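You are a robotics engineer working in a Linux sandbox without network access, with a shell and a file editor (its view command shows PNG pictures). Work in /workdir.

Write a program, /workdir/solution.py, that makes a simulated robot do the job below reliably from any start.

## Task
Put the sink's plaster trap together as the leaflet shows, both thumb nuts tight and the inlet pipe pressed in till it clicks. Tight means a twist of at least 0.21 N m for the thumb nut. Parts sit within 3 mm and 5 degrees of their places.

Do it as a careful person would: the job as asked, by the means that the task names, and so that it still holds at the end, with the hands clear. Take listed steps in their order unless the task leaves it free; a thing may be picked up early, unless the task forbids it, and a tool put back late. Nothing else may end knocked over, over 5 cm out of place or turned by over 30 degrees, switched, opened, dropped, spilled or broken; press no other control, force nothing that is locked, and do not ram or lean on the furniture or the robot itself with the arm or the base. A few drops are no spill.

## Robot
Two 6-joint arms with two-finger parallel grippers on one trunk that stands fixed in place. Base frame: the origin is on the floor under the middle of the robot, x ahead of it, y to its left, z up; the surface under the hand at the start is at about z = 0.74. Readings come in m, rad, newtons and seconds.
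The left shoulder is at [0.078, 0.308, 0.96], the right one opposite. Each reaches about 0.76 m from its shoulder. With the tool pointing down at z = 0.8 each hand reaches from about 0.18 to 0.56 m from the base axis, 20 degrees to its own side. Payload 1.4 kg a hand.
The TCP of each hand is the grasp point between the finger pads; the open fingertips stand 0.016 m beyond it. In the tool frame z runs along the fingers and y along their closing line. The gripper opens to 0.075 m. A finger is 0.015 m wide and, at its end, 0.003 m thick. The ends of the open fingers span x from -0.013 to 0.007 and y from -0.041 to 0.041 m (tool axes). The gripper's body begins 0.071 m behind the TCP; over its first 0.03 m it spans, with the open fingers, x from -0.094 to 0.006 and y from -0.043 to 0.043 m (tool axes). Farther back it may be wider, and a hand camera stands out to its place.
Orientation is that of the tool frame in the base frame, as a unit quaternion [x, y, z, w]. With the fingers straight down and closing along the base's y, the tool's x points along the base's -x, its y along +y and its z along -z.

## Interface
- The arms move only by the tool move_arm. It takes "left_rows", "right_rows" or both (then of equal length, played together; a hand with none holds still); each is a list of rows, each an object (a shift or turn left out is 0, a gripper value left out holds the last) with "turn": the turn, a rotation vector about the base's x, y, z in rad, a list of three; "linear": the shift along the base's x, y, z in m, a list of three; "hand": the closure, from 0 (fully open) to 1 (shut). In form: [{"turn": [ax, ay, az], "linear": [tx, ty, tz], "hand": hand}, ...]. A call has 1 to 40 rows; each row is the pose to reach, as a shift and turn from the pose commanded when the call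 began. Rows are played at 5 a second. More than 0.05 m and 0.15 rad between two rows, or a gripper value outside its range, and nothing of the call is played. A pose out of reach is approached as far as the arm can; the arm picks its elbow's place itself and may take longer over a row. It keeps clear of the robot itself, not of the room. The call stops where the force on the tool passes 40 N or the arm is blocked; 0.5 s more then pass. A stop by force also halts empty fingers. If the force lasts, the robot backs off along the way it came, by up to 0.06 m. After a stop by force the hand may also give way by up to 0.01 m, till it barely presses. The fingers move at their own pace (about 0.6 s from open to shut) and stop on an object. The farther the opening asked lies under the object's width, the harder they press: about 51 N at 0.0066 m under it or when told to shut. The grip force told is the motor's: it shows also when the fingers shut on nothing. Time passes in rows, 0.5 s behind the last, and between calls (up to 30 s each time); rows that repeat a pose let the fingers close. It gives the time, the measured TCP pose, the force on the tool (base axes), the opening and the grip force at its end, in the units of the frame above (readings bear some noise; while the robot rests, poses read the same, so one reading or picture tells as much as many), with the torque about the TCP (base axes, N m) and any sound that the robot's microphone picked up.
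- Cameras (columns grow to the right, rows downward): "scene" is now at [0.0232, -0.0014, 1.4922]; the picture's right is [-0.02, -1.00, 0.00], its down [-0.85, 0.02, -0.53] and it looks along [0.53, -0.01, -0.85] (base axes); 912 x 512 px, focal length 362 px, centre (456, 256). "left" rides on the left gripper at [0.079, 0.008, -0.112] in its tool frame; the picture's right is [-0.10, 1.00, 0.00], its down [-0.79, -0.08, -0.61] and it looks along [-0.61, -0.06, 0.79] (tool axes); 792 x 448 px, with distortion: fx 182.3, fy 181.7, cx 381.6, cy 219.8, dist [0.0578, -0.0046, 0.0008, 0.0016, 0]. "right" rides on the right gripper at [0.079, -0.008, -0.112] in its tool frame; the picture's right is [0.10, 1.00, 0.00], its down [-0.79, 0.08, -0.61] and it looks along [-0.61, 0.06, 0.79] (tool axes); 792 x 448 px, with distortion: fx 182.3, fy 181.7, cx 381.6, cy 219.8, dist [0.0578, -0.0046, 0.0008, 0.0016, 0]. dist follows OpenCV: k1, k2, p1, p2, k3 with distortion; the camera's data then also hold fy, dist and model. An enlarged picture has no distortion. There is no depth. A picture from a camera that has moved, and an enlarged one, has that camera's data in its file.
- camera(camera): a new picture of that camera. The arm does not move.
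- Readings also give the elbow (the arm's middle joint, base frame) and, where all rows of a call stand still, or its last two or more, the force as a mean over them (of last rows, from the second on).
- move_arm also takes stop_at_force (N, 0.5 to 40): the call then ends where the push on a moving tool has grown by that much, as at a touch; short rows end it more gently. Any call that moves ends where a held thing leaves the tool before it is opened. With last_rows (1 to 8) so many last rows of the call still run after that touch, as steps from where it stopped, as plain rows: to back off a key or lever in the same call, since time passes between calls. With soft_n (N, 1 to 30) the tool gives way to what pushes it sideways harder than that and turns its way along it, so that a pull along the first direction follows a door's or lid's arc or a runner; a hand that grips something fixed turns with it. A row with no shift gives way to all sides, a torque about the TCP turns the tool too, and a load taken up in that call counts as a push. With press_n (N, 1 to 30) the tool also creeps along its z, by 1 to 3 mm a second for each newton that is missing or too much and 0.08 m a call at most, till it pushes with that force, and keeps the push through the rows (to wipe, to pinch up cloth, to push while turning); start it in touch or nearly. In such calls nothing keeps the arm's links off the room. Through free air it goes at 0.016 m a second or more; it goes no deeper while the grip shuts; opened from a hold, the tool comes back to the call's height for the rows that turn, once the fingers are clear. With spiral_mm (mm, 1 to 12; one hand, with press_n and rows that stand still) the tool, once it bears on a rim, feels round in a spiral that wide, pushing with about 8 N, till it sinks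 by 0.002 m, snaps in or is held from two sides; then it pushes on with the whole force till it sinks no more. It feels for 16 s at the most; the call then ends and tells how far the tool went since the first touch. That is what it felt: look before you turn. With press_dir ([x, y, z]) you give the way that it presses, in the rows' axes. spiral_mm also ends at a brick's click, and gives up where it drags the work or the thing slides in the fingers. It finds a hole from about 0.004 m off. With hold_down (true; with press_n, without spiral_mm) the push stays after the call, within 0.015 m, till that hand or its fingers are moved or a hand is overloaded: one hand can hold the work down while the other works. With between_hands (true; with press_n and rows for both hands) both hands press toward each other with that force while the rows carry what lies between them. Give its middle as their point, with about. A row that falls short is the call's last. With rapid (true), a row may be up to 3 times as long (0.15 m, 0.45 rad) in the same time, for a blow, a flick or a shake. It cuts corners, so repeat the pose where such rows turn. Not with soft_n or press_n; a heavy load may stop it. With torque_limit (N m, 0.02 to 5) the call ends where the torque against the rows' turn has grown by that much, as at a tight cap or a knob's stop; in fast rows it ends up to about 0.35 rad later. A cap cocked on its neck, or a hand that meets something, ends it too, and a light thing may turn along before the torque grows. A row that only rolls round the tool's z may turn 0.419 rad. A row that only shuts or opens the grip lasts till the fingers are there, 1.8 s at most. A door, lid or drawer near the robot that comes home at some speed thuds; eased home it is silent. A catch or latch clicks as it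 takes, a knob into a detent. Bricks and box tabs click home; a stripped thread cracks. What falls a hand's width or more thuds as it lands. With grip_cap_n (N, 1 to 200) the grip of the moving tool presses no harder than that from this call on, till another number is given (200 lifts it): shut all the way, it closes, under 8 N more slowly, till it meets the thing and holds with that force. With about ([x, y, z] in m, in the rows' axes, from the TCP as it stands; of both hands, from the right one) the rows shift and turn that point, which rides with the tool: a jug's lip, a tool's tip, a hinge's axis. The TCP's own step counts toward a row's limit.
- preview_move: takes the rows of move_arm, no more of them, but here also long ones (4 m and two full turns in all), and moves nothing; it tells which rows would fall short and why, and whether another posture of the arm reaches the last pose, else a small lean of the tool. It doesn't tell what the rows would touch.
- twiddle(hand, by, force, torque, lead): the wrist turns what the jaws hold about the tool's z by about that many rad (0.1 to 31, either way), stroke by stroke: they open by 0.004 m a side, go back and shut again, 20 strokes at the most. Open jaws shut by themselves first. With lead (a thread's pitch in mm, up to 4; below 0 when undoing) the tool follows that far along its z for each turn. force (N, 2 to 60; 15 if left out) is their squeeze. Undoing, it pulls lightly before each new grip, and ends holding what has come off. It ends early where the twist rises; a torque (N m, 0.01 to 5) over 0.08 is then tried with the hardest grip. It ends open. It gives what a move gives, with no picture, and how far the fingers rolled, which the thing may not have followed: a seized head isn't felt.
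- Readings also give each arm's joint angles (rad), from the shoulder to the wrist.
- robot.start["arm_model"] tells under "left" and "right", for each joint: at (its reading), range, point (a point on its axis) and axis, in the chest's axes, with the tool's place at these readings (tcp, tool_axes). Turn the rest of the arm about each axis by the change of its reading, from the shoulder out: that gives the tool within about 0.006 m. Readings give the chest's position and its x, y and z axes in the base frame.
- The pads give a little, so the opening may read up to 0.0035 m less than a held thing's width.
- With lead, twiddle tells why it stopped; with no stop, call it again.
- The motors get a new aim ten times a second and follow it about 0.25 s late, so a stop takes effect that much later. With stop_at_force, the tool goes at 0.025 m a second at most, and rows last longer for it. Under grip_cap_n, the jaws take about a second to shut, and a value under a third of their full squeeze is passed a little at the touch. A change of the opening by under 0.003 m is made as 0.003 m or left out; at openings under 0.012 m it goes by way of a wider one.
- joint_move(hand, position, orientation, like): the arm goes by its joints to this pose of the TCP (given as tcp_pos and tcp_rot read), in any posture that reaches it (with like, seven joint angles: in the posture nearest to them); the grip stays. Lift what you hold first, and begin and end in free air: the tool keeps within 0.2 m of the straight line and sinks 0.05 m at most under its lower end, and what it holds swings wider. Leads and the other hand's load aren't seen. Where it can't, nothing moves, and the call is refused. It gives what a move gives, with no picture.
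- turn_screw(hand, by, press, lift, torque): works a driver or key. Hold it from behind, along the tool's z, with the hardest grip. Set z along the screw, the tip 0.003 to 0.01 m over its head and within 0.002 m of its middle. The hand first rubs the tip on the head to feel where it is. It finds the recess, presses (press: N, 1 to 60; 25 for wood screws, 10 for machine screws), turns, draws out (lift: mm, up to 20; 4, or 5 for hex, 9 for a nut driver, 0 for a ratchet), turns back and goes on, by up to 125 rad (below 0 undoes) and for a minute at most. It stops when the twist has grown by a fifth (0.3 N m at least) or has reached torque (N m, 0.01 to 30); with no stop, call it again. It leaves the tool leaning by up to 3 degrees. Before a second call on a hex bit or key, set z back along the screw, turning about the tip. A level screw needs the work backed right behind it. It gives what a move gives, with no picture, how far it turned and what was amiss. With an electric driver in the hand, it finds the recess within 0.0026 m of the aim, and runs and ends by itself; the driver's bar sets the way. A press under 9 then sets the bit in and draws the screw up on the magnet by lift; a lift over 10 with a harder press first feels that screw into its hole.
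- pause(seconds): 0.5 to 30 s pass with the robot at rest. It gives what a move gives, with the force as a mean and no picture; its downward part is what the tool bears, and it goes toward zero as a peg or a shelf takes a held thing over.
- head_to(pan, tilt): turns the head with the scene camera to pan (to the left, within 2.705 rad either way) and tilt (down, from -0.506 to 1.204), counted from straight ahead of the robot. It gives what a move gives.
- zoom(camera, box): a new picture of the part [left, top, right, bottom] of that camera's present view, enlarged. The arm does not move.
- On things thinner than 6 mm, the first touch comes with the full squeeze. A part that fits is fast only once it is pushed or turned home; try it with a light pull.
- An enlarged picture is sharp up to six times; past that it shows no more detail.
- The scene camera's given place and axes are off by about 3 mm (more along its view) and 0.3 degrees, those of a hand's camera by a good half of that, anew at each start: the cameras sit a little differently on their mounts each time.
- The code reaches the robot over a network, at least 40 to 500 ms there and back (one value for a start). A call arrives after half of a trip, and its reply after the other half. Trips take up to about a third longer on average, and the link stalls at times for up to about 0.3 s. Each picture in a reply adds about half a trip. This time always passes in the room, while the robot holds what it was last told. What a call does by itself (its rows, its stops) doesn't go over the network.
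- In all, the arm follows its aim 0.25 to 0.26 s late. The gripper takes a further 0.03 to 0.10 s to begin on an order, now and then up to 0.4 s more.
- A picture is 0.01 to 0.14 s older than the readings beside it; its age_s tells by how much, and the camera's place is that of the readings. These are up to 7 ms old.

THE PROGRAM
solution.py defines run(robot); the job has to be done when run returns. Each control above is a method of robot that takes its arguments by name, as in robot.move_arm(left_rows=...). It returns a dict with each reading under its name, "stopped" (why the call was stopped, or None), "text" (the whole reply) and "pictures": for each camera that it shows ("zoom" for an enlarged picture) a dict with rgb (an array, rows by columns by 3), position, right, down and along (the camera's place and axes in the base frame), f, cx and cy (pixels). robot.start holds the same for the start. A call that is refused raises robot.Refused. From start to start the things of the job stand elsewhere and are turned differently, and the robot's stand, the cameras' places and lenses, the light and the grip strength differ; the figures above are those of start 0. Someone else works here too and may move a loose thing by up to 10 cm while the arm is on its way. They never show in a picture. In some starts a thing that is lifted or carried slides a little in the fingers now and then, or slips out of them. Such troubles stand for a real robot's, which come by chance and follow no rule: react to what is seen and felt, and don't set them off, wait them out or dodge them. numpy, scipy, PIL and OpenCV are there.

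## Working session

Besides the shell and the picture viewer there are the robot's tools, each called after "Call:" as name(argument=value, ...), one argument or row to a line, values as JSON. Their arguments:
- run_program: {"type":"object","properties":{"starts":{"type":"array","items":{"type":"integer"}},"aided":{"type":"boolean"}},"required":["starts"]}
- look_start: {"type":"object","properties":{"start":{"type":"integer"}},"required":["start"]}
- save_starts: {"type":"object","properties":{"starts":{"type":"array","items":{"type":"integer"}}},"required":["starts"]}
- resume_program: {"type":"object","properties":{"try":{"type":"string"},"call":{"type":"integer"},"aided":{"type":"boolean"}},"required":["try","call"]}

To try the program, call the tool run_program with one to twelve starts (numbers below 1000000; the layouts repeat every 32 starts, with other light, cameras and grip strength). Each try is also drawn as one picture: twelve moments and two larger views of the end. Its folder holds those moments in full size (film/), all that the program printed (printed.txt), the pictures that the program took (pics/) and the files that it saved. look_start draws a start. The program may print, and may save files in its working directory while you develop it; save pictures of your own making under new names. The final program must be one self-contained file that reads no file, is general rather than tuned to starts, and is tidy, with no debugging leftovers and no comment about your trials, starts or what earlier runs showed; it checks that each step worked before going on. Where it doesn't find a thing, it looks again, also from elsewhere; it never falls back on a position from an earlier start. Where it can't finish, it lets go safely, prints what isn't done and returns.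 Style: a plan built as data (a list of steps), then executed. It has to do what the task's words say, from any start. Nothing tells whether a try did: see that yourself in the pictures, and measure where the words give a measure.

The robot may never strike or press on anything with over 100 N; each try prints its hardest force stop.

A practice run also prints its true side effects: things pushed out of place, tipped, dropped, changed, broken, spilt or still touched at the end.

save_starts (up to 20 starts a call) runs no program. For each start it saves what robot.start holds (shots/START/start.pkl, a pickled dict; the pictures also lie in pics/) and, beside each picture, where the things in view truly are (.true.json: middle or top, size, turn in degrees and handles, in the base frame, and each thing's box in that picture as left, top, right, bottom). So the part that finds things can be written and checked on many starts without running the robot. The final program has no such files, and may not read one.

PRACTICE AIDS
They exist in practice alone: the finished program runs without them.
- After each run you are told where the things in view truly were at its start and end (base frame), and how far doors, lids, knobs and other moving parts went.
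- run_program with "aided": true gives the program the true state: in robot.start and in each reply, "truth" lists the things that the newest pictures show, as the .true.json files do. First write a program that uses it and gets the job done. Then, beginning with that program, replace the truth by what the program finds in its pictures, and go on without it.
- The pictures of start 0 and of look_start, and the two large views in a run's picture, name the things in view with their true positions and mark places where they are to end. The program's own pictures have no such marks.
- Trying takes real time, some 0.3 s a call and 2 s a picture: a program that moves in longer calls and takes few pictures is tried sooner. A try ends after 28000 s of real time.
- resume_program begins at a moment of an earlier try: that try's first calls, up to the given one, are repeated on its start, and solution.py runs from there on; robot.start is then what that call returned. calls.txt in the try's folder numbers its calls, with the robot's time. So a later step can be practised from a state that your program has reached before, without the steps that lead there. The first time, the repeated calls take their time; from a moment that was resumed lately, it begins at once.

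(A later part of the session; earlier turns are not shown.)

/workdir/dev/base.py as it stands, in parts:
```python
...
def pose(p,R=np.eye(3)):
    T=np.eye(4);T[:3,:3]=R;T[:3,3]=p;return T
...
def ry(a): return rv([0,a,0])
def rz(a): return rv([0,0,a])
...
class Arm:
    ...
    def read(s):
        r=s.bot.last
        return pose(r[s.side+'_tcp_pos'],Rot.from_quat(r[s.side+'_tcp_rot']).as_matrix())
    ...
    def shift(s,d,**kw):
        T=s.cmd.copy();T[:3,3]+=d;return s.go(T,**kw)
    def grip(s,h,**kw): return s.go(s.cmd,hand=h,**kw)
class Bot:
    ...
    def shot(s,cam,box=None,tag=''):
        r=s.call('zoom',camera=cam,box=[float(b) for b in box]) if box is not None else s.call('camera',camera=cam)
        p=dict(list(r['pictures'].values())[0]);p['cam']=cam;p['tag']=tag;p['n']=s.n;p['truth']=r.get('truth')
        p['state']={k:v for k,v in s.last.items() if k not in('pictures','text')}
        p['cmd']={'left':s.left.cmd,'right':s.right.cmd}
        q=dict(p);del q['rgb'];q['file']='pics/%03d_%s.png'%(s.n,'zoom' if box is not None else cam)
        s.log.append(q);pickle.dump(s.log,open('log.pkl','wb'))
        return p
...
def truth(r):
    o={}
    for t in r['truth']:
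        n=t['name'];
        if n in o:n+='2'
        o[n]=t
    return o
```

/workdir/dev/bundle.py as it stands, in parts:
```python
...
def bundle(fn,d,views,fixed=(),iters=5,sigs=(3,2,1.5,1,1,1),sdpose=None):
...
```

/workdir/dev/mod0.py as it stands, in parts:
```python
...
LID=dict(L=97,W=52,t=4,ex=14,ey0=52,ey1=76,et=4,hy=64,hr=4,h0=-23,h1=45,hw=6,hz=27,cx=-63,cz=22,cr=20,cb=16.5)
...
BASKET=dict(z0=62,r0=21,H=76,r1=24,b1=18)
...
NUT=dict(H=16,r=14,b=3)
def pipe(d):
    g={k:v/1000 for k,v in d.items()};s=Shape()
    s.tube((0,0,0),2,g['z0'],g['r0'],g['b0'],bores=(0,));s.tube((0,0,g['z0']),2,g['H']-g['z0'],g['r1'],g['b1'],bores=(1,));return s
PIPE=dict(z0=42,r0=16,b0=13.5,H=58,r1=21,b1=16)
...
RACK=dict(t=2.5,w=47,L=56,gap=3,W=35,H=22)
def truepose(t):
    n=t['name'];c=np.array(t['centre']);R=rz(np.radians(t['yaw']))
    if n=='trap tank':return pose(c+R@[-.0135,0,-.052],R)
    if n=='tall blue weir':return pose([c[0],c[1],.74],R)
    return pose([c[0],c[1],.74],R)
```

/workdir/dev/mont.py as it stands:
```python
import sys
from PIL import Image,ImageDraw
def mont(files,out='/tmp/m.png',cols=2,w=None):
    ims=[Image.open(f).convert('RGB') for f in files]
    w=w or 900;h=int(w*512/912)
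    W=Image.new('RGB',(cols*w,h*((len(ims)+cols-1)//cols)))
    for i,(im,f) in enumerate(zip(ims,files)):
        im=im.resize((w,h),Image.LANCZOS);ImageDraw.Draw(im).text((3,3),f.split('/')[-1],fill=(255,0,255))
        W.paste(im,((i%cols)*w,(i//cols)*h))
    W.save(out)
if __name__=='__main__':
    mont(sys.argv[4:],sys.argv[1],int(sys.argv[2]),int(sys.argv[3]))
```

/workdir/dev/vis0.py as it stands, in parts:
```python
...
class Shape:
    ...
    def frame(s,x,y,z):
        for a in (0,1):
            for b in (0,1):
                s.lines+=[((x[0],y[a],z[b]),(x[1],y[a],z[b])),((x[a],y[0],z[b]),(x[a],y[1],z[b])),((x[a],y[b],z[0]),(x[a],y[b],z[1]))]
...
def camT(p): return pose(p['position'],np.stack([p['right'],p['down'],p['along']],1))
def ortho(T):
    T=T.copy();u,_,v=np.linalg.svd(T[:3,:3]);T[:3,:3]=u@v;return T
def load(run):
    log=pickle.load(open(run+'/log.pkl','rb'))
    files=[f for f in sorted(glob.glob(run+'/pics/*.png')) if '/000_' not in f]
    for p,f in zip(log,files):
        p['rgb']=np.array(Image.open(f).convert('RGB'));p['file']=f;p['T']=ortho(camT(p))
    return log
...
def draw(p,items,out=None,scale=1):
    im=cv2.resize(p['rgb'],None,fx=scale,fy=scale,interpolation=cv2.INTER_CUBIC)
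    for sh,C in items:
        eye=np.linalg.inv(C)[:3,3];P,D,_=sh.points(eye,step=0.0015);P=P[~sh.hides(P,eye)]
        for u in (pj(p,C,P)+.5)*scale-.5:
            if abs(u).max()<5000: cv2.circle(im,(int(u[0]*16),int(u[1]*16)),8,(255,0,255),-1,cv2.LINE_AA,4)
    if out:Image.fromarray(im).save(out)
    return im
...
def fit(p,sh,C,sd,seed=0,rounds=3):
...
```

```bash
cd /workdir; cat runs/$(ls runs | tail -1)/o.txt
```

```text
dither 1.5 1
 0.00 [-0.09  0.1   0.14 -0.19 -0.12 -0.07] [ 0.2 -0.1 -1.5]
 0.20 [-0.01  0.01  0.17 -0.27 -0.03 -0.22] [ 0.5  0.2 -0.8]
 0.40 [ 0.02 -0.01  0.14 -0.19 -0.06 -0.07] [ 0.   0.3 -0.7]
 0.10 [ 0.03 -0.12  0.04  0.06 -0.16 -0.12] [-0.  -0.2  0.2]
-0.30 [ 0.03 -0.    0.15  0.11 -0.16 -0.18] [-1.  -0.4 -0.6]
 0.00 [ 0.02 -0.02  0.08  0.16 -0.12 -0.19] [-0.4 -0.1  0.1]
 1.00 [-0.06 -0.1   0.06  0.13 -0.03 -0.1 ] [-0.4 -0.7  0.4]
 2.00 [ 0.02  0.1  -0.03  0.16 -0.05 -0.13] [-0.4 -0.3 -0.2]
-1.00 [-0.01  0.18  0.17 -0.16  0.08  0.12] [-0.3 -0.3 -2.2]
dither 1.2 2
 0.00 [-0.09 -0.19  0.49 -0.19 -0.23 -0.19] [-1.1 -0.7 -0.5]
 0.20 [-0.01  0.01  0.34 -0.16 -0.03 -0.27] [-0.5 -0.3 -1.5]
 0.40 [ 0.02  0.21  0.14 -0.07  0.17  0.21] [-0.6 -0.8 -2.1]
 0.10 [-0.08  0.17 -0.02 -0.06  0.07 -0.12] [ 0.9 -0.1 -0.9]
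-0.30 [ 0.03 -0.   -0.02 -0.29 -0.05 -0.  ] [1.2 0.7 0.1]
 0.00 [ 0.02 -0.19 -0.03 -0.07 -0.06  0.1 ] [0.2 0.4 1.4]
 1.00 [-0.06  0.02  0.34 -0.04 -0.03 -0.1 ] [-0.4 -1.1 -1.5]
 2.00 [ 0.02  0.1  -0.03  0.05 -0.05 -0.18] [-0.  -0.2 -0.6]
-1.00 [-0.01  0.12  0.17  0.24  0.08  0.12] [-1.7 -0.9 -1.4]
dither 0.8 1
 0.00 [ 0.02 -0.3   0.08 -0.19 -0.06 -0.02] [0.7 0.6 2.1]
 0.20 [-0.07 -0.39  0.29 -0.27 -0.03 -0.22] [ 0.8 -0.1  1.6]
 0.40 [ 0.02 -0.3   0.26 -0.24 -0.06 -0.07] [0.1 0.1 1.2]
 0.10 [ 0.03 -0.    0.16 -0.29  0.07 -0.  ] [-0.   0.2 -1.3]
-0.30 [-0.08  0.28  0.15  0.11  0.07 -0.18] [-0.7 -1.2 -2.7]
 0.00 [-0.09 -0.02  0.08  0.04 -0.06 -0.07] [-0.5 -1.  -0.8]
 1.00 [-0.01 -0.33  0.46 -0.39  0.09  0.01] [-0.  -0.4  0.2]
 2.00 [ 0.2  -0.3  -0.14  0.05 -0.05 -0.13] [0.2 1.6 2.7]
-1.00 [-0.07  0.41  0.05  0.13 -0.03 -0.22] [-0.8 -1.  -3.3]
hold
[ 429.8 -100.7  928.3] [-0.5, 0.3, -0.6]
[ 429.8 -100.7  928.3] [-0.2, -0.9, -1.6]
[ 429.8 -100.7  928.3] [-0.3, 0.1, -0.9]
[ 429.9 -100.7  928.4] [-0.3, 0.3, -1.0]
[ 429.9 -100.6  928.4] [0.8, -1.4, 0.0]
[ 429.9 -100.6  928.4] [0.2, 0.4, -0.7]
iterate 1
[[0.3, -2.8, -8.0], [0.6, 0.2, 0.3], [0.8, 0.2, 0.8], [1.0, 0.3, 3.1], [-0.3, 0.1, 2.4], [-0.1, 0.1, 0.4], [-0.6, 0.1, 0.2], [-0.5, -0.0, 0.1]]
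[[-1.6, 0.9, 9.1], [-0.4, 0.8, 1.0], [-0.5, 0.7, 0.9], [-0.5, 0.7, 0.9], [-0.5, 0.6, 0.8], [-0.5, 0.6, 0.7], [-0.5, 0.5, 0.6], [-0.0, 0.7, 0.5]]
[[0.2, 5.8, 4.0], [-5.0, 0.5, -1.0], [-3.1, 0.3, 0.5], [2.7, 0.5, 5.8], [0.7, -0.5, 0.5], [0.8, -0.7, 0.3], [-0.2, 0.6, -0.7], [0.7, -0.5, -0.8]]
[[0.1, 4.6, 3.4], [-4.7, 0.5, -1.6], [-1.1, 1.0, 2.8], [-0.4, 0.7, 2.9], [1.1, 0.5, 2.6], [0.1, 0.1, -0.9], [0.3, -0.4, -0.9], [0.1, -0.1, -0.9]]
iterate 0.6
[[-8.5, 2.7, 9.1], [-3.3, 3.6, 4.6], [-0.2, 3.2, 4.8], [2.1, 2.3, 3.8], [0.4, 0.4, -1.8], [0.2, 0.4, -2.2], [0.2, 0.4, -2.2], [0.3, -0.1, -2.1]]
[[-5.5, 3.9, 11.0], [-3.0, 2.5, 7.0], [0.7, 1.0, 5.0], [0.6, 0.7, 1.9], [0.5, 0.8, -0.3], [0.0, 0.3, -0.8], [0.0, 0.2, -1.1], [0.0, 0.1, -1.1]]
[[-3.6, 2.5, 9.3], [-2.3, 2.8, 7.0], [0.5, 3.0, 4.4], [-0.1, 2.3, 1.6], [-0.0, 0.5, -0.1], [-0.0, 0.4, -0.2], [-0.0, 0.4, -0.2], [-0.1, 0.3, -0.3]]
[[-3.5, 5.3, 14.2], [-1.2, 2.7, 6.1], [-1.4, 1.5, 2.6], [-0.2, 0.7, 0.6], [-0.1, -0.3, -0.1], [-0.1, -0.3, -0.2], [-0.2, -0.3, -0.6], [-0.3, -0.4, -0.8]]
descent
[ 0.6 -5.4 -3. ][ 2.6 -4.2 -1.3][ 3.7 -3.2  0.4][ 4.9 -3.2  1.7][ 4.6 -2.8  1.1][ 5.  -3.   0.9][ 4.8 -3.3  1.7][ 4.9 -3.3  0.8][ 4.7 -3.4  1.2][ 4.9 -3.2  0.9][ 5.5 -3.   0.8][ 4.5 -3.3  0.6]
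```

```bash
cd /workdir; cat > solution.py <<'EOF'
import sys;sys.path.insert(0,'/workdir/dev')
from mod0 import *
def tool(p,az=0,tilt=0,roll=0):
    return pose(p,rz(np.radians(az))@ry(-np.radians(tilt))@rz(np.radians(roll))@DOWN)
def run(robot):
    b=Bot(robot);L,R=b.left,b.right
    t=truth(robot.start);T=truepose(t['trap tank']);p=(T@[.095,0,.07,1])[:3];az=t['trap tank']['yaw']+90
    def st(tag):
        r=b.shot('scene');k=truth(r)['trap tank'];print(tag,k['centre'],k['yaw'],k['tilt'],R.get('wrist_force'),R.get('torque'),R.get('grip_width'),(R.read()-R.cmd)[:3,3]*1000)
    R.go(tool(p+[0,0,.07],az,25),hand=.5);R.go(tool(p,az,25),step=.01);R.grip(1);st('grip')
    R.shift([.06,0,0],step=.008,hold=2);st('drag')
    R.shift([0,0,.03],step=.008,hold=3);st('lift');print(b.last['text'])
    R.shift([0,0,-.03],step=.008,hold=3);st('down')
    R.grip(.5);R.shift([-.02,0,.07]);st('end')
EOF
```

```text
(no output)
```

Call:
run_program(
  starts=[9],
  aided=true,
)

```text
start 9: the program ran to its end; ended at 14 s after 13 calls; force stops 0; side effects: none; picture: runs/008_start9/film.png
truly, at the start (base frame, m): trap tank middle [0.53, -0.057, 0.792], turned -86.0 degrees; tall blue weir middle [0.45, 0.15, 0.784], turned -90.0 degrees; middle yellow weir middle [0.45, 0.11, 0.779], turned -90.0 degrees; low green weir middle [0.45, 0.19, 0.774], turned -90.0 degrees; strainer basket middle [0.482, -0.238, 0.778], turned -173.0 degrees; trap lid middle [0.329, -0.079, 0.753], turned -85.0 degrees; thumb nut middle [0.244, -0.243, 0.748], turned 122.0 degrees; thumb nut middle [0.619, -0.224, 0.748], turned 93.0 degrees; inlet pipe middle [0.343, -0.231, 0.759], turned -163.0 degrees; yellow pot middle [0.35, 0.352, 0.754], turned -78.0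 degrees; brown mailer right inner wall middle [0.361, 0.434, 0.741], turned to 0.0 degrees (shut 90.0, open 0.0); brown mailer right wall top middle [0.361, 0.462, 0.741], turned to 0.0 degrees (shut 90.0, open 0.0); brown mailer right front ear middle [0.288, 0.499, 0.741], turned to -0.0 degrees (shut 90.0, open 0.0); brown mailer right outer wall middle [0.361, 0.491, 0.741], turned to -0.0 degrees (shut 90.0, open 0.0); plaster tablet middle [0.435, 0.348, 0.75], turned -4.0 degrees; brown mailer right back ear middle [0.434, 0.499, 0.741], turned to 0.0 degrees (shut 90.0, open 0.0)
truly, at the end (base frame, m): trap tank middle [0.586, -0.054, 0.792], turned -85.0 degrees; tall blue weir middle [0.45, 0.15, 0.784], turned -90.0 degrees; middle yellow weir middle [0.45, 0.11, 0.779], turned -90.0 degrees; low green weir middle [0.45, 0.19, 0.774], turned -90.0 degrees; strainer basket middle [0.482, -0.238, 0.778], turned -173.0 degrees; trap lid middle [0.329, -0.079, 0.753], turned -85.0 degrees; thumb nut middle [0.244, -0.243, 0.748], turned 122.0 degrees; thumb nut middle [0.619, -0.224, 0.748], turned 93.0 degrees; inlet pipe middle [0.343, -0.231, 0.759], turned -163.0 degrees; trap leaflet middle [0.774, -0.041, 0.873], turned -83.0 degrees; yellow pot middle [0.35, 0.352, 0.754], turned -78.0 degrees; brown mailer right inner wall middle [0.361, 0.434, 0.741], turned to 0.0 degrees (shut 90.0, open 0.0); brown mailer right wall top middle [0.361, 0.462, 0.741], turned to 0.0 degrees (shut 90.0, open 0.0); brown mailer right front ear middle [0.288, 0.499, 0.741], turned to -0.0 degrees (shut 90.0, open 0.0); brown mailer right outer wall middle [0.361, 0.491, 0.741], turned to -0.0 degrees (shut 90.0, open 0.0); plaster tablet middle [0.435, 0.348, 0.75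], turned -4.0 degrees
truly, parts that move: brown mailer right inner wall turns from 90 (shut) to 0 (open) degrees: 0 at the start, 0 to 0 on the way, 0 at the end; brown mailer right wall top turns from 90 (shut) to 0 (open) degrees: 0 at the start, 0 to 0 on the way, 0 at the end; brown mailer right front ear turns from 90 (shut) to 0 (open) degrees: -0 at the start, -0 to -0 on the way, -0 at the end; brown mailer right outer wall turns from 90 (shut) to 0 (open) degrees: -0 at the start, -0 to -0 on the way, -0 at the end; brown mailer right back ear turns from 90 (shut) to 0 (open) degrees: 0 at the start, 0 to 0 on the way, 0 at the end
grip [0.53, -0.056, 0.792] -86.0 0 [-1.9, -0.6, 3.5] [0.01, 0.08, -0.05] 0.0152 [ 5.6148 -0.6985 14.8   ]
drag [0.584, -0.048, 0.792] -85.0 0 [-7.2, -2.1, 2.2] [-0.1, -0.19, 0.04] 0.0152 [ 1.4148  4.2015 15.4   ]
lift [0.576, -0.053, 0.796] -85.0 3 [1.2, 0.1, -0.9] [-0.06, -0.01, -0.04] 0.0152 [-4.5852  0.6015 -8.3   ]
t: 9.6
left_tcp_pos: [0.2955, 0.4038, 0.9826]
left_tcp_rot: [-0.001, 1.0, 0.004, -0.007]
left_wrist_force: [0.4, 0.1, 0.6]
left_mean force: [0.29, -0.1, -0.12]
left_torque: [0.03, 0.01, 0.0]
left_grip_width: 0.075
left_grasp_force: 0.1
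left_joint angles: [-0.349, 0.108, 0.0, 1.703, 1.34, 1.583, -0.347]
left_elbow: [0.106, 0.317, 1.2219]
right_tcp_pos: [0.5911, -0.1377, 0.8317]
right_tcp_rot: [-0.037, 0.978, 0.0, 0.204]
right_wrist_force: [1.2, 0.1, -0.9]
right_mean force: [-1.03, 0.29, -2.22]
right_torque: [-0.06, -0.01, -0.04]
right_grip_width: 0.0152
right_grasp_force: 60.5
right_joint angles: [0.312, 1.059, 0.0, 0.827, 0.857, 1.679, 0.215]
right_elbow: [0.298, -0.2228, 1.089]
right joints allow a turn about the tool's z of: [1.745, -2.269]
chest position: [-0.0001, 0.0, 0.96]
chest axes: [[1.0, 0.0, 0.0], [0.0, 1.0, 0.0], [0.0, 0.0, 1.0]]
head pan, tilt: [0.239, 1.054]
down [0.586, -0.051, 0.792] -85.0 0 [7.2, 2.7, 5.8] [-0.16, 0.27, -0.05] 0.0152 [ 3.8148  2.2015 15.4   ]
end [0.586, -0.054, 0.792] -85.0 0 [-2.2, -0.6, -1.1] [0.01, -0.04, -0.01] 0.0372 [  0.6148  -1.4985 -11.8   ]
```

```bash
cd /workdir/dev && cat > b2.py <<'EOF'
import os;os.environ['OMP_NUM_THREADS']='1';os.environ['OPENBLAS_NUM_THREADS']='1'
from bundle import *
from mont import mont
d,fits=pickle.load(open('/tmp/tankfit.pkl','rb'));fits=dict(fits)
logs={r:load('/workdir/runs/'+r) for r in['005_start9','005_start6','005_start12']}
views=[[p,fits[p['file']],r] for r in logs for p in logs[r] if p['file'] in fits]
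views=views[::2]
d=dict(d,s0=-28,s2=54);d=bundle(tank,d,views,fixed=('s0','s2'),sigs=(1.5,1,1,1))
def pipepose(t,e):
    a=np.radians(t['yaw']);return a
fs=[]
for name,fn,D,fixed,sdp in(('trap lid',lid,LID,('L',),None),('tall blue weir',rack,RACK,(),None),('strainer basket',basket,BASKET,('r1',),None),('thumb nut',nut,NUT,('r',),None)):
    V=[]
    for p,C,r in views+[[p,None,r] for r in logs for p in logs[r] if p['tag']==name]:
        t=truth(logs[r][0])
        if C is None: C0=fits[logs[r][1]['file']]
        else: C0=C
        Tt=truepose(t['trap tank']);Ts=logs[r][1]['T']@fits[logs[r][1]['file']];Tt[:3,:3]=rz(np.arctan2(Ts[1,0],Ts[0,0]))
        Co=C0@np.linalg.inv(Tt)@truepose(t[name])
        u=pj(p,Co,np.array([[0,0,.02]]))[0];H,W=p['rgb'].shape[:2]
        if Co[2,3]<.05 or not(60<u[0]<W-60 and 40<u[1]<(H*.6 if C is not None else H)):continue
        C2,q=fit(p,fn(D),Co,[.0015]*3+[.004,.004,.01],rounds=1)
        if q>.4:V.append([p,C2])
    print(name,len(V));D=bundle(fn,D,V,fixed=fixed,sigs=(3,2,2,1.5,1,1,1),sdpose=[1e5]*3+[3e5,3e5,1e4])
    draw(V[0][0],[(fn(D),V[0][1])],f'/tmp/o{len(fs)}.png');fs.append(f'/tmp/o{len(fs)}.png')
# gripper
log=load('/workdir/runs/004_start0')
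for i in(21,22,19,23):
    p=log[i];s=p['state'];T=pose(s['left_tcp_pos'],Rot.from_quat(s['left_tcp_rot']).as_matrix());w=s['left_grip_width']/2
    sh=Shape()
    for k in(-1,1):
        V=[[(.004,0,.016),(-.009,0,.016),(-.009,.003,.016),(.004,.003,.016)],[(0,0,-.06),(-.088,0,-.06),(-.088,.025,-.06),(0,.025,-.06)]]
        V=np.array(V)*[1,k,1]+[0,k*w,0]
        for j in range(4):sh.lines+=[(V[0,j],V[1,j]),(V[0,j],V[0,j-1]),(V[1,j],V[1,j-1])]
    sh.frame((-.094,.006),(-.043,.043),(-.101,-.071))
    if p['cam']=='scene':sh.frame((.075,.11),(-.008,.024),(-.14,-.105))
    draw(p,[(sh,np.linalg.inv(p['T'])@T)],f'/tmp/o{len(fs)}.png');fs.append(f'/tmp/o{len(fs)}.png')
mont(fs,'/tmp/m.png',2,800)
EOF
time python3 b2.py | grep -v '^[0-9]'
```

```text
{'L': 96.7, 'W': 51.71, 'H': 83.39, 't': 3.52, 'floor': 3.65, 'lugx': 13.56, 'lugy': 75.53, 'lug0': 72.28, 'lug1': 83.22, 'study': 64.16, 'stud1': 103.68, 'studr': 2.09, 's0': -28.0, 's1': 12.97, 's2': 54.0, 'gap': 2.99, 'rib': 7.15, 'riby': 42.22, 'ribz': 76.08, 'ringx': -61.92, 'ringh': 9.39, 'ringr': 25.05, 'ringb': 21.44, 'outz': 51.83, 'o1': 12.15, 'or1': 19.65, 'o2': 15.0, 'or2': 16.0, 'ob': 12.56, 'labx': 48.09, 'lab0': 24.69, 'lab1': 44.79}
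trap lid 21
{'L': 97.0, 'W': 52.05, 't': 4.62, 'ex': 13.92, 'ey0': 52.13, 'ey1': 75.9, 'et': 4.36, 'hy': 64.07, 'hr': 3.74, 'h0': -22.97, 'h1': 42.82, 'hw': 6.22, 'hz': 25.98, 'cx': -61.96, 'cz': 20.74, 'cr': 20.37, 'cb': 16.54}
tall blue weir 10
{'t': 2.5, 'w': 47.43, 'L': 56.23, 'gap': 3.21, 'W': 36.04, 'H': 21.09}
strainer basket 12
{'z0': 63.8, 'r0': 21.16, 'H': 77.81, 'r1': 24.0, 'b1': 18.4}
thumb nut 10
{'H': 17.09, 'r': 14.0, 'b': 2.99}
real	0m35.833s
user	0m35.042s
sys	0m0.637s
```

View /tmp/m.png

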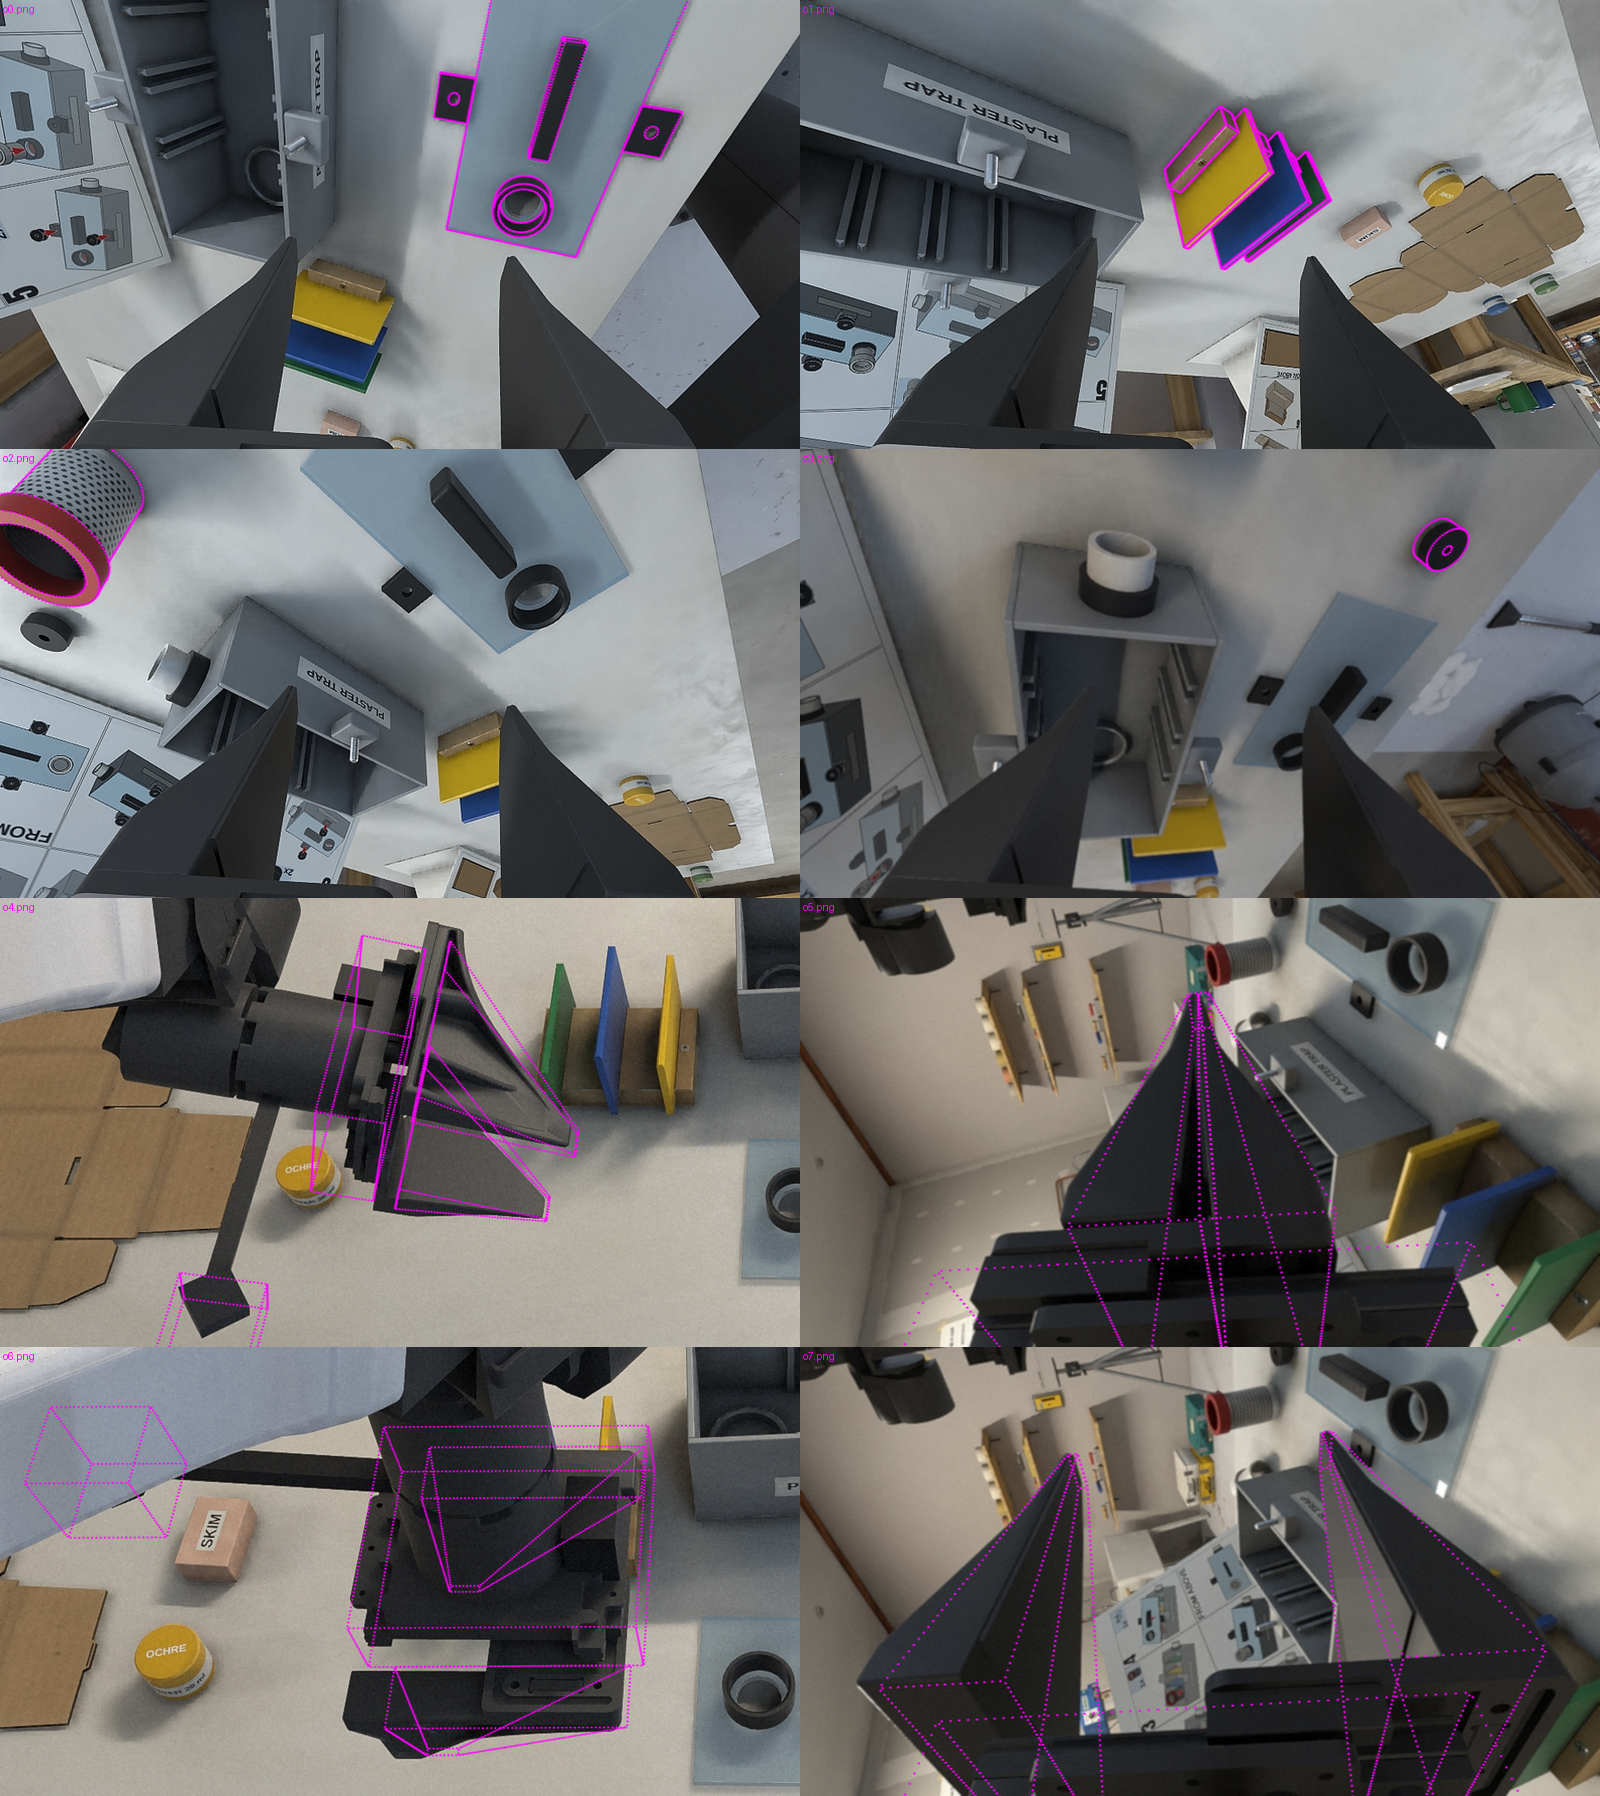

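```bash
mkdir -p /workdir/src && cd /workdir
cat > src/a_geometry.py <<'EOF'
"""Assemble the plaster trap: weirs, strainer basket, lid, thumb nuts and inlet pipe.

Parts are found and measured by fitting their edges to the pictures. Every carry is planned
against a height map of the table, and every fit is aimed by looking at the held part and
its seat in the same pictures. Lengths are in metres unless a name or a docstring says mm.
"""
from dataclasses import dataclass, field
from itertools import product

import cv2
import numpy as np
from scipy import ndimage
from scipy.optimize import least_squares
from scipy.spatial.transform import Rotation

MM = 0.001
DEG = np.pi / 180
TABLE = 0.74
X, Y, Z = np.eye(3)


class Trouble(Exception):
    """A step could not be carried out as planned."""


# ---------------------------------------------------------------- rigid motions

def pose(shift=(0, 0, 0), turn=(0, 0, 0)):
    """Homogeneous transform from a shift and a rotation vector."""
    T = np.eye(4)
    T[:3, :3] = cv2.Rodrigues(np.array(turn, float))[0]
    T[:3, 3] = shift
    return T


def spin(axis, angle):
    return pose(turn=axis * angle)


def from_axes(x, y, z, origin):
    T = np.eye(4)
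    T[:3] = np.column_stack([x, y, z, origin])
    u, _, v = np.linalg.svd(T[:3, :3])
    T[:3, :3] = u @ v
    return T


def inv(T):
    return np.linalg.inv(T)


def twist(x):
    return pose(x[:3], x[3:])


def untwist(T):
    return np.r_[T[:3, 3], Rotation.from_matrix(T[:3, :3]).as_rotvec()]


def apply(T, points):
    """Transform points by one pose or by a stack of poses."""
    points = np.asarray(points, float)
    shift = T[..., None, :3, 3] if points.ndim > 1 else T[..., :3, 3]
    return points @ np.swapaxes(T[..., :3, :3], -1, -2) + shift


def shifted(T, by):
    T = T.copy()
    T[..., :3, 3] += by
    return T


def gap(A, B):
    """Distance and angle between two poses."""
    x = untwist(inv(A) @ B)
    return np.linalg.norm(x[:3]), np.linalg.norm(x[3:])


def between(A, B, share):
    turn = Rotation.from_matrix(B[:3, :3] @ A[:3, :3].T).as_rotvec()
    T = pose(turn=turn * share) @ A
    T[:3, 3] = A[:3, 3] + share * (B[:3, 3] - A[:3, 3])
    return T


def yaw_of(T):
    return np.arctan2(T[1, 0], T[0, 0])


def tilt_of(T):
    return np.arccos(np.clip(T[..., 2, 2], -1, 1))


def on_table(x, y, yaw=0.0):
    return pose((x, y, TABLE), Z * yaw)


# ---------------------------------------------------------------- arm kinematics

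BASE = np.array([0.06, -0.3, 0.96])
SHOULDER, UPPER_ARM, WRIST_LINK = 0.02, 0.264, 0.074
FOREARM, FOREARM_BEND = np.hypot(0.06, 0.245), np.arctan2(0.06, 0.245)
TCP_OFFSET = np.array([0.044, 0.0, 0.1663])
JOINT_MIN = np.array([-2.583, -1.536, 0.035, -1.536, 0.035, -2.059])
JOINT_MAX = np.array([3.019, 2.059, 3.054, 1.536, 3.107, 2.059])
MIRROR = np.diag([1.0, -1.0, 1.0, 1.0])
SIDES = ("left", "right")


def links(side, q):
    """Poses of the shoulder, elbow, wrist and tool for six joint angles."""
    shoulder = pose(BASE, Z * q[0]) @ pose(X * SHOULDER, Y * q[1])
    elbow = shoulder @ pose(Z * UPPER_ARM, Y * q[2])
    wrist = elbow @ pose((-0.06, 0, 0.245), Y * q[3])
    tool = wrist @ pose(Z * WRIST_LINK, X * (q[4] - np.pi / 2)) @ spin(Z, q[5]) @ pose(TCP_OFFSET)
    frames = np.array([shoulder, elbow, wrist, tool])
    return MIRROR @ frames @ MIRROR if side == "left" else frames


def forward(side, q):
    return links(side, q)[3]


def inverse(side, T):
    """Joint angles for a tool pose (or a stack of them) and the length of reach to spare."""
    if side == "left":
        T = MIRROR @ T @ MIRROR
    R = T[..., :3, :3]
    centre = T[..., :3, 3] - R @ TCP_OFFSET - BASE
    heading = np.arctan2(centre[..., 1], centre[..., 0])
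    c, s = np.cos(heading), np.sin(heading)
    across = c[..., None] * R[..., 1, :] - s[..., None] * R[..., 0, :]
    pitch = np.arctan2(c * R[..., 0, 2] + s * R[..., 1, 2], R[..., 2, 2])
    pitch = np.where(pitch < -1, pitch + 2 * np.pi, pitch)
    out = np.hypot(centre[..., 0], centre[..., 1]) - SHOULDER - WRIST_LINK * np.sin(pitch)
    up = centre[..., 2] - WRIST_LINK * np.cos(pitch)
    reach = np.hypot(out, up)
    bend = np.arccos(np.clip(
        (reach ** 2 - UPPER_ARM ** 2 - FOREARM ** 2) / (2 * UPPER_ARM * FOREARM), -1, 1))
    shoulder = np.arctan2(out, up) - np.arctan2(
        FOREARM * np.sin(bend), UPPER_ARM + FOREARM * np.cos(bend))
    elbow = bend + FOREARM_BEND
    q = np.stack([heading, shoulder, elbow, pitch - shoulder - elbow,
                  np.arccos(np.clip(across[..., 2], -1, 1)),
                  np.arctan2(across[..., 0], across[..., 1])], -1)
    return q, UPPER_ARM + FOREARM - reach


def joint_room(q):
    return np.minimum(q - JOINT_MIN, JOINT_MAX - q).min(-1)
EOF
cat > src/b_shapes.py <<'EOF'
# ---------------------------------------------------------------- shapes

class Shape:
    """Solids, which hide and obstruct things, and edges, which show in pictures. Built in mm."""

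    def __init__(self):
        self.boxes, self.tubes, self.lines, self.circles = [], [], [], []
        self.marks = {}
        self.clouds = {}

    def line(self, a, b):
        self.lines.append((np.array(a) * MM, np.array(b) * MM))

    def outline(self, *corners):
        for a, b in zip(corners, corners[1:] + corners[:1]):
            self.line(a, b)

    def wire(self, x, y, z):
        for i, j in product((0, 1), repeat=2):
            self.line((x[0], y[i], z[j]), (x[1], y[i], z[j]))
            self.line((x[i], y[0], z[j]), (x[i], y[1], z[j]))
            self.line((x[i], y[j], z[0]), (x[i], y[j], z[1]))

    def box(self, x, y, z, edges=True):
        self.boxes.append(np.sort([x, y, z], 1).T * MM)
        if edges:
            self.wire(x, y, z)

    def circle(self, centre, axis, radius):
        self.circles.append((np.array(centre) * MM, axis, radius * MM))

    def tube(self, foot, axis, length, radius, bore=0.0, rims=(0, 1), mouths=()):
        """A cylinder; rims and mouths name the ends whose outer and inner circles show."""
        self.tubes.append((np.array(foot) * MM, axis, length * MM, radius * MM, bore * MM))
        for ends, r in ((rims, radius), (mouths, bore)):
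            for end in ends:
                self.circle(foot + np.eye(3)[axis] * length * end, axis, r)

    def mark(self, colour, points):
        """Points at which a picture should show the given colour class."""
        self.marks[colour] = np.array(list(points), float) * MM

    def edges(self, eye, step):
        """Points along the edges and outlines that can be seen from eye, with their directions."""
        lines = list(self.lines)
        for foot, axis, length, radius, _ in self.tubes:
            along = np.eye(3)[axis]
            out = (eye - foot) * (1 - along)
            ratio = min(radius / np.linalg.norm(out), 0.999)
            out /= np.linalg.norm(out)
            for side in (-1, 1):
                p = foot + radius * (out * ratio + side * np.cross(along, out) * np.sqrt(1 - ratio ** 2))
                lines.append((p, p + along * length))
        a, b = np.array(lines).transpose(1, 0, 2)
        length = np.linalg.norm(b - a, axis=1)
        count = np.rint(length / step).astype(int)
        which = np.repeat(np.arange(len(a)), count)
        share = (np.arange(len(which)) - (np.cumsum(count) - count)[which] + 0.5) / count[which]
        points = [a[which] + share[:, None] * (b - a)[which]]
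        directions = [((b - a) / length[:, None])[which]]
        for centre, axis, radius in self.circles:
            angle = np.linspace(0, 2 * np.pi, max(8, int(2 * np.pi * radius / step)), endpoint=False)
            radial = np.roll(np.stack([0 * angle, np.cos(angle), np.sin(angle)], 1), axis, 1)
            points.append(centre + radius * radial)
            directions.append(np.cross(np.eye(3)[axis], radial))
        points, directions = np.vstack(points), np.vstack(directions)
        shown = ~self.hides(points, eye)
        return points[shown], directions[shown]

    def hides(self, points, eye):
        """Which of the points the solids hide from eye."""
        ray = eye - points
        far = np.linalg.norm(ray, axis=1)
        ray /= far[:, None]
        ray[np.abs(ray) < 1e-9] = 1e-9
        hidden = np.zeros(len(points), bool)
        if self.boxes:
            a, b = (np.array(self.boxes).transpose(1, 0, 2)[:, :, None] - points) / ray
            inside = (np.minimum(np.maximum(a, b).min(2), far) - np.maximum(np.minimum(a, b).max(2), 0))
            hidden |= (inside > 0.3 * MM).any(0)
        for foot, axis, length, radius, bore in self.tubes:
            p, flat = points - foot, 1 - np.eye(3)[axis]
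            a, b = -p[:, axis] / ray[:, axis], (length - p[:, axis]) / ray[:, axis]
            A, B, C = ray ** 2 @ flat, (ray * p) @ flat, p ** 2 @ flat
            root = np.sqrt(np.maximum(B * B - A * (C - (radius - 0.1 * MM) ** 2), 0))
            enter = np.maximum(np.maximum(np.minimum(a, b), (-B - root) / A), 0)
            leave = np.minimum(np.minimum(np.maximum(a, b), (-B + root) / A), far)
            widest = np.maximum(A * enter ** 2 + 2 * B * enter, A * leave ** 2 + 2 * B * leave) + C
            hidden |= (leave - enter > 0.3 * MM) & (widest > (bore + 0.1 * MM) ** 2)
        return hidden

    def cloud(self, step):
        """Points all over the surface of the solids."""
        if step not in self.clouds:
            def spread(a, b):
                return np.linspace(a, b, int(np.ceil(abs(b - a) / step)) + 1)
            points = []
            for low, high in self.boxes:
                grid = np.array(list(product(*map(spread, low, high))))
                points.append(grid[((grid == low) | (grid == high)).any(1)])
            for foot, axis, length, radius, bore in self.tubes:
                for r in spread(bore, radius):
                    angle = np.linspace(0, 2 * np.pi, max(8, int(2 * np.pi * r / step)), endpoint=False)
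                    for h in spread(0, length):
                        ring = np.stack([h + 0 * angle, r * np.cos(angle), r * np.sin(angle)], 1)
                        points.append(foot + np.roll(ring, axis, 1))
            self.clouds[step] = np.vstack(points)
        return self.clouds[step]


def ring_of(radius, z, count=8, x=0):
    return [(x + radius * np.cos(a), radius * np.sin(a), z)
            for a in np.arange(count) * 2 * np.pi / count]


SLOTS = {"blue": -28, "yellow": 13, "green": 54}
WEIR_HEIGHTS = {"blue": 76, "yellow": 66, "green": 56}
RACK_SLOTS = (-40, 0, 40)
FLOOR, RIM, STUD_TOP, STUD_Y, INLET_X, RACK_FLOOR = 4, 84, 104, 64, -62, 6
LID_THICKNESS, COLLAR_TOP, NUT_HEIGHT = 4, 20, 16


def tank_shape():
    """Origin under the middle of the body, x towards the outlet."""
    s = Shape()
    s.wire((-96.7, 96.7), (-51.7, 51.7), (0.3, 83.6))
    s.wire((-93.1, 93.1), (-48.1, 48.1), (FLOOR, 83.6))
    s.box((-96.7, 96.7), (-51.7, 51.7), (0.3, FLOOR), edges=False)
    for side in (-1, 1):
        s.box((side * 93.1, side * 96.7), (-51.7, 51.7), (0.3, 83.6), edges=False)
        s.box((-96.7, 96.7), (side * 48.1, side * 51.7), (0.3, 83.6), edges=False)
        s.box((-13.6, 13.6), (side * 51.7, side * 75.5), (72.5, 83.5))
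        s.tube((0, side * STUD_Y, 83.5), 2, STUD_TOP - 83.5, 2.3, rims=(1,))
        for slot, face in product(SLOTS.values(), (-1, 1)):
            s.box((slot + 3 * face, slot + 7.1 * face), (side * 42.2, side * 48.1), (FLOOR, 76.3))
    s.tube((INLET_X, 0, FLOOR), 2, 9.4, 25.1, 21.5, rims=(1,), mouths=(1,))
    s.tube((96.7, 0, 52), 0, 12.2, 19.8)
    s.tube((108.9, 0, 52), 0, 15, 16, 12.6, mouths=(1,))
    s.outline((-48, -51.7, 25), (48, -51.7, 25), (48, -51.7, 45), (-48, -51.7, 45))
    s.mark("dark", product((-75, -45, -10, 30, 75), (-28, 0, 28), (RIM,)))
    return s


def weir_shape(colour):
    """Origin under the middle, x across the plate."""
    s, height = Shape(), WEIR_HEIGHTS[colour]
    s.box((-2.5, 2.5), (-47, 47), (0, height))
    s.mark(colour, product((0,), (-40, -20, 0, 20, 40), (height - 1, height - 10, height - 25)))
    return s


def rack_shape():
    s = Shape()
    for x in ((-56, -43.1), (-36.9, -3.1), (3.1, 36.9), (43.1, 56)):
        s.box(x, (-35.5, 35.5), (0, 21))
    return s


def basket_shape():
    s = Shape()
    s.tube((0, 0, 0), 2, 63, 21, rims=(0,))
    s.tube((0, 0, 63), 2, 13, 24, 18, mouths=(1,))
    s.mark("red", ring_of(21, 75, 12))
    return s


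def lid_shape():
    """Origin under the middle, with the axes of the tank that it closes."""
    s = Shape()
    s.box((-97, 97), (-52, 52), (0, LID_THICKNESS))
    for side in (-1, 1):
        s.box((-14, 14), (side * 52, side * 76), (0, LID_THICKNESS))
        s.circle((0, side * STUD_Y, LID_THICKNESS), 2, 3.8)
    s.box((-23, 43), (-6.2, 6.2), (LID_THICKNESS, 25.7))
    s.tube((INLET_X, 0, LID_THICKNESS), 2, COLLAR_TOP - LID_THICKNESS, 20.4, 16.5, mouths=(0, 1))
    s.mark("dark", [(x, 0, 16) for x in (-15, 0, 15, 35)] + ring_of(18.5, 14, 4, INLET_X)
           + list(product((-8, 8), (-66, 66), (LID_THICKNESS,))))
    s.mark("pale", product((-80, -35, 35, 80), (-40, 40), (LID_THICKNESS,)))
    return s


def nut_shape():
    s = Shape()
    s.tube((0, 0, 0), 2, NUT_HEIGHT, 14, 3, mouths=(0, 1))
    s.mark("dark", ring_of(9, 8) + [(0, 0, 8)])
    return s


def pipe_shape():
    """Origin in the middle of the narrow end, z towards the wide end."""
    s = Shape()
    s.tube((0, 0, 0), 2, 42, 16, 13.5, mouths=(0,))
    s.tube((0, 0, 42), 2, 16, 21, 16.5, mouths=(1,))
    s.mark("pale", ring_of(8, 22, 4) + ring_of(8, 34, 4))
    return s


LEAFLET_LEAN = 20 * DEG


def leaflet_shape():
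    """Origin in the middle of the lower edge, x along it, z up the leaning board."""
    s = Shape()
    s.box((-210, 210), (0, 3), (0, 281), edges=False)
    s.outline((-210, 0, 0), (210, 0, 0), (210, 0, 281), (-210, 0, 281))
    for x in (-202, -101, 0, 101, 202):
        s.line((x, 0, 8), (x, 0, 251))
    for z in (8, 130, 251):
        s.line((-202, 0, z), (202, 0, z))
    s.mark("pale", product((-190, -110, -90, -10, 10, 90, 110, 190), (0,), (16, 138)))
    return s


FINGER_STATIONS = ((16, -10, 5, 3), (6, -14, 7, 4), (-8, -26, 7, 8), (-25, -44, 7, 15),
                   (-42, -64, 7, 22), (-60, -92, 7, 28))


def hand_shape(opening, with_camera):
    """The gripper as blocks in the tool frame, for telling what it hides."""
    s, half = Shape(), opening / MM / 2
    for side in (-1, 1):
        for (z1, *_), (z0, back, front, thick) in zip(FINGER_STATIONS, FINGER_STATIONS[1:]):
            s.box((back, front), (side * (half - 0.5), side * (half + thick)), (z0, z1 + 1), False)
    s.box((-94, 10), (-half - 30, half + 30), (-75, -58), False)
    s.box((-94, 10), (-45, 45), (-101, -75), False)
    s.box((-78, -10), (-34, 34), (-275, -101), False)
    if with_camera:
        s.box((-10, 75), (-14, 14), (-136, -116), False)
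        s.box((68, 112), (-24, 24), (-146, -104), False)
    return s
EOF
cat > /tmp/l.py <<'EOF'
import sys;sys.path.insert(0,'/workdir/dev')
from bundle import *
from mont import mont
def leaf(d):
    g={k:v/1000 for k,v in d.items()};s=Shape();W=.21
    L=lambda a,b:s.lines.append(((a[0],0,a[1]),(b[0],0,b[1])))
    L((-W,0),(W,0));L((-W,g['H']),(W,g['H']));L((-W,0),(-W,g['H']));L((W,0),(W,g['H']))
    for x in(-g['a'],-g['b'],0,g['b'],g['a']):L((x,g['z0']),(x,g['z2']))
    for z in('z0','z1','z2'):L((-g['a'],g[z]),(g['a'],g[z]))
    return s
p=json.load(open('/workdir/runs/001_start0/pics/001_zoom.json'));p['rgb']=np.array(Image.open('/workdir/runs/001_start0/pics/001_zoom.png').convert('RGB'));p['T']=ortho(camT(p))
def bp(u,z):
    d=p['T'][:3,:3]@[(u[0]-p['cx'])/p['f'],(u[1]-p['cy'])/p['f'],1];return p['T'][:3,3]+d*(z-p['T'][2,3])/d[2]
BL,BR,TL,TR=bp((147,440),.742),bp((674,494),.742),bp((147,15),1.005),bp((760,63),1.005)
print(BL,BR,TL,TR,np.linalg.norm(BL-BR),np.linalg.norm(TL-TR),np.linalg.norm(TL-BL))
x=BR-BL;x/=np.linalg.norm(x);z=TL+TR-BL-BR;z/=np.linalg.norm(z);T=ortho(pose((BL+BR)/2,np.stack([x,np.cross(z,x),z],1)))
for u in[(159,65),(298,76),(443,88),(589,100),(737,112),(157,259),(156,431),(280,443),(407,456),(536,470),(664,484),(147,15),(760,63)]:
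    d=p['T'][:3,:3]@[(u[0]-p['cx'])/p['f'],(u[1]-p['cy'])/p['f'],1];o=p['T'][:3,3];n=T[:3,1]
    print(u,(np.linalg.inv(T)@np.r_[o+d*((T[:3,3]-o)@n)/(d@n),1])[[0,2]]*1000)
print(np.degrees(np.arccos(z[2])))
# pipe dims
log=load('/workdir/runs/004_start0');V=[]
t=truth(log[0])['inlet pipe']
for i,sd in((5,.004),(12,.01),(10,.01),(14,.01)):
    q=log[i];best=None
    for yaw in range(-60,0,10):
        R=rz(np.radians(yaw))@ry(np.radians(83));C=np.linalg.inv(q['T'])@pose(np.array(t['centre'])-R[:,2]*.029,R)
        r=fit(q,pipe(PIPE),C,[sd]*3+[.05,.05,.001])
        if best is None or r[1]>best[1]:best=r
    print(best[1]);V.append([q,best[0]])
D=bundle(pipe,PIPE,V,fixed=('r1',),sigs=(4,3,2,1.5,1,1))
for i,v in enumerate(V):draw(v[0],[(pipe(D),v[1])],f'/tmp/o{i}.png')
mont([f'/tmp/o{i}.png' for i in range(4)],'/tmp/m.png',2,700)
EOF
python3 /tmp/l.py
```

```text
[0.7563 0.1351 0.742 ] [ 0.6905 -0.2783  0.742 ] [0.8991 0.1106 1.005 ] [ 0.8332 -0.2997  1.005 ] 0.4185991538733611 0.41557199296024394 0.3002696795823569
(159, 65) [-199.2345  269.9972]
(298, 76) [-100.9524  270.1457]
(443, 88) [ -0.0807 269.9748]
(589, 100) [ 99.8148 269.856 ]
(737, 112) [199.3899 269.8372]
(157, 259) [-200.8801  139.8642]
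(156, 431) [-201.9173    8.0701]
(280, 443) [-101.6357    8.6186]
(407, 456) [-0.4099  8.6009]
(536, 470) [100.9995   7.9475]
(664, 484) [200.2347   7.2221]
(147, 15) [-207.6265  300.1978]
(760, 63) [207.9268 300.0872]
28.806688221907827
0.5366874009778615
0.5572185751005083
0.5005246955719145
0.6270280406721964
4 0.7923111341965196
3 0.7898101664607834
2 0.7602587739176584
1.5 0.7411566757747587
1 0.707052206593251
1 0.7100363257989875
{'z0': 40.13, 'r0': 16.04, 'b0': 13.38, 'H': 58.37, 'r1': 21.0, 'b1': 18.54}
```

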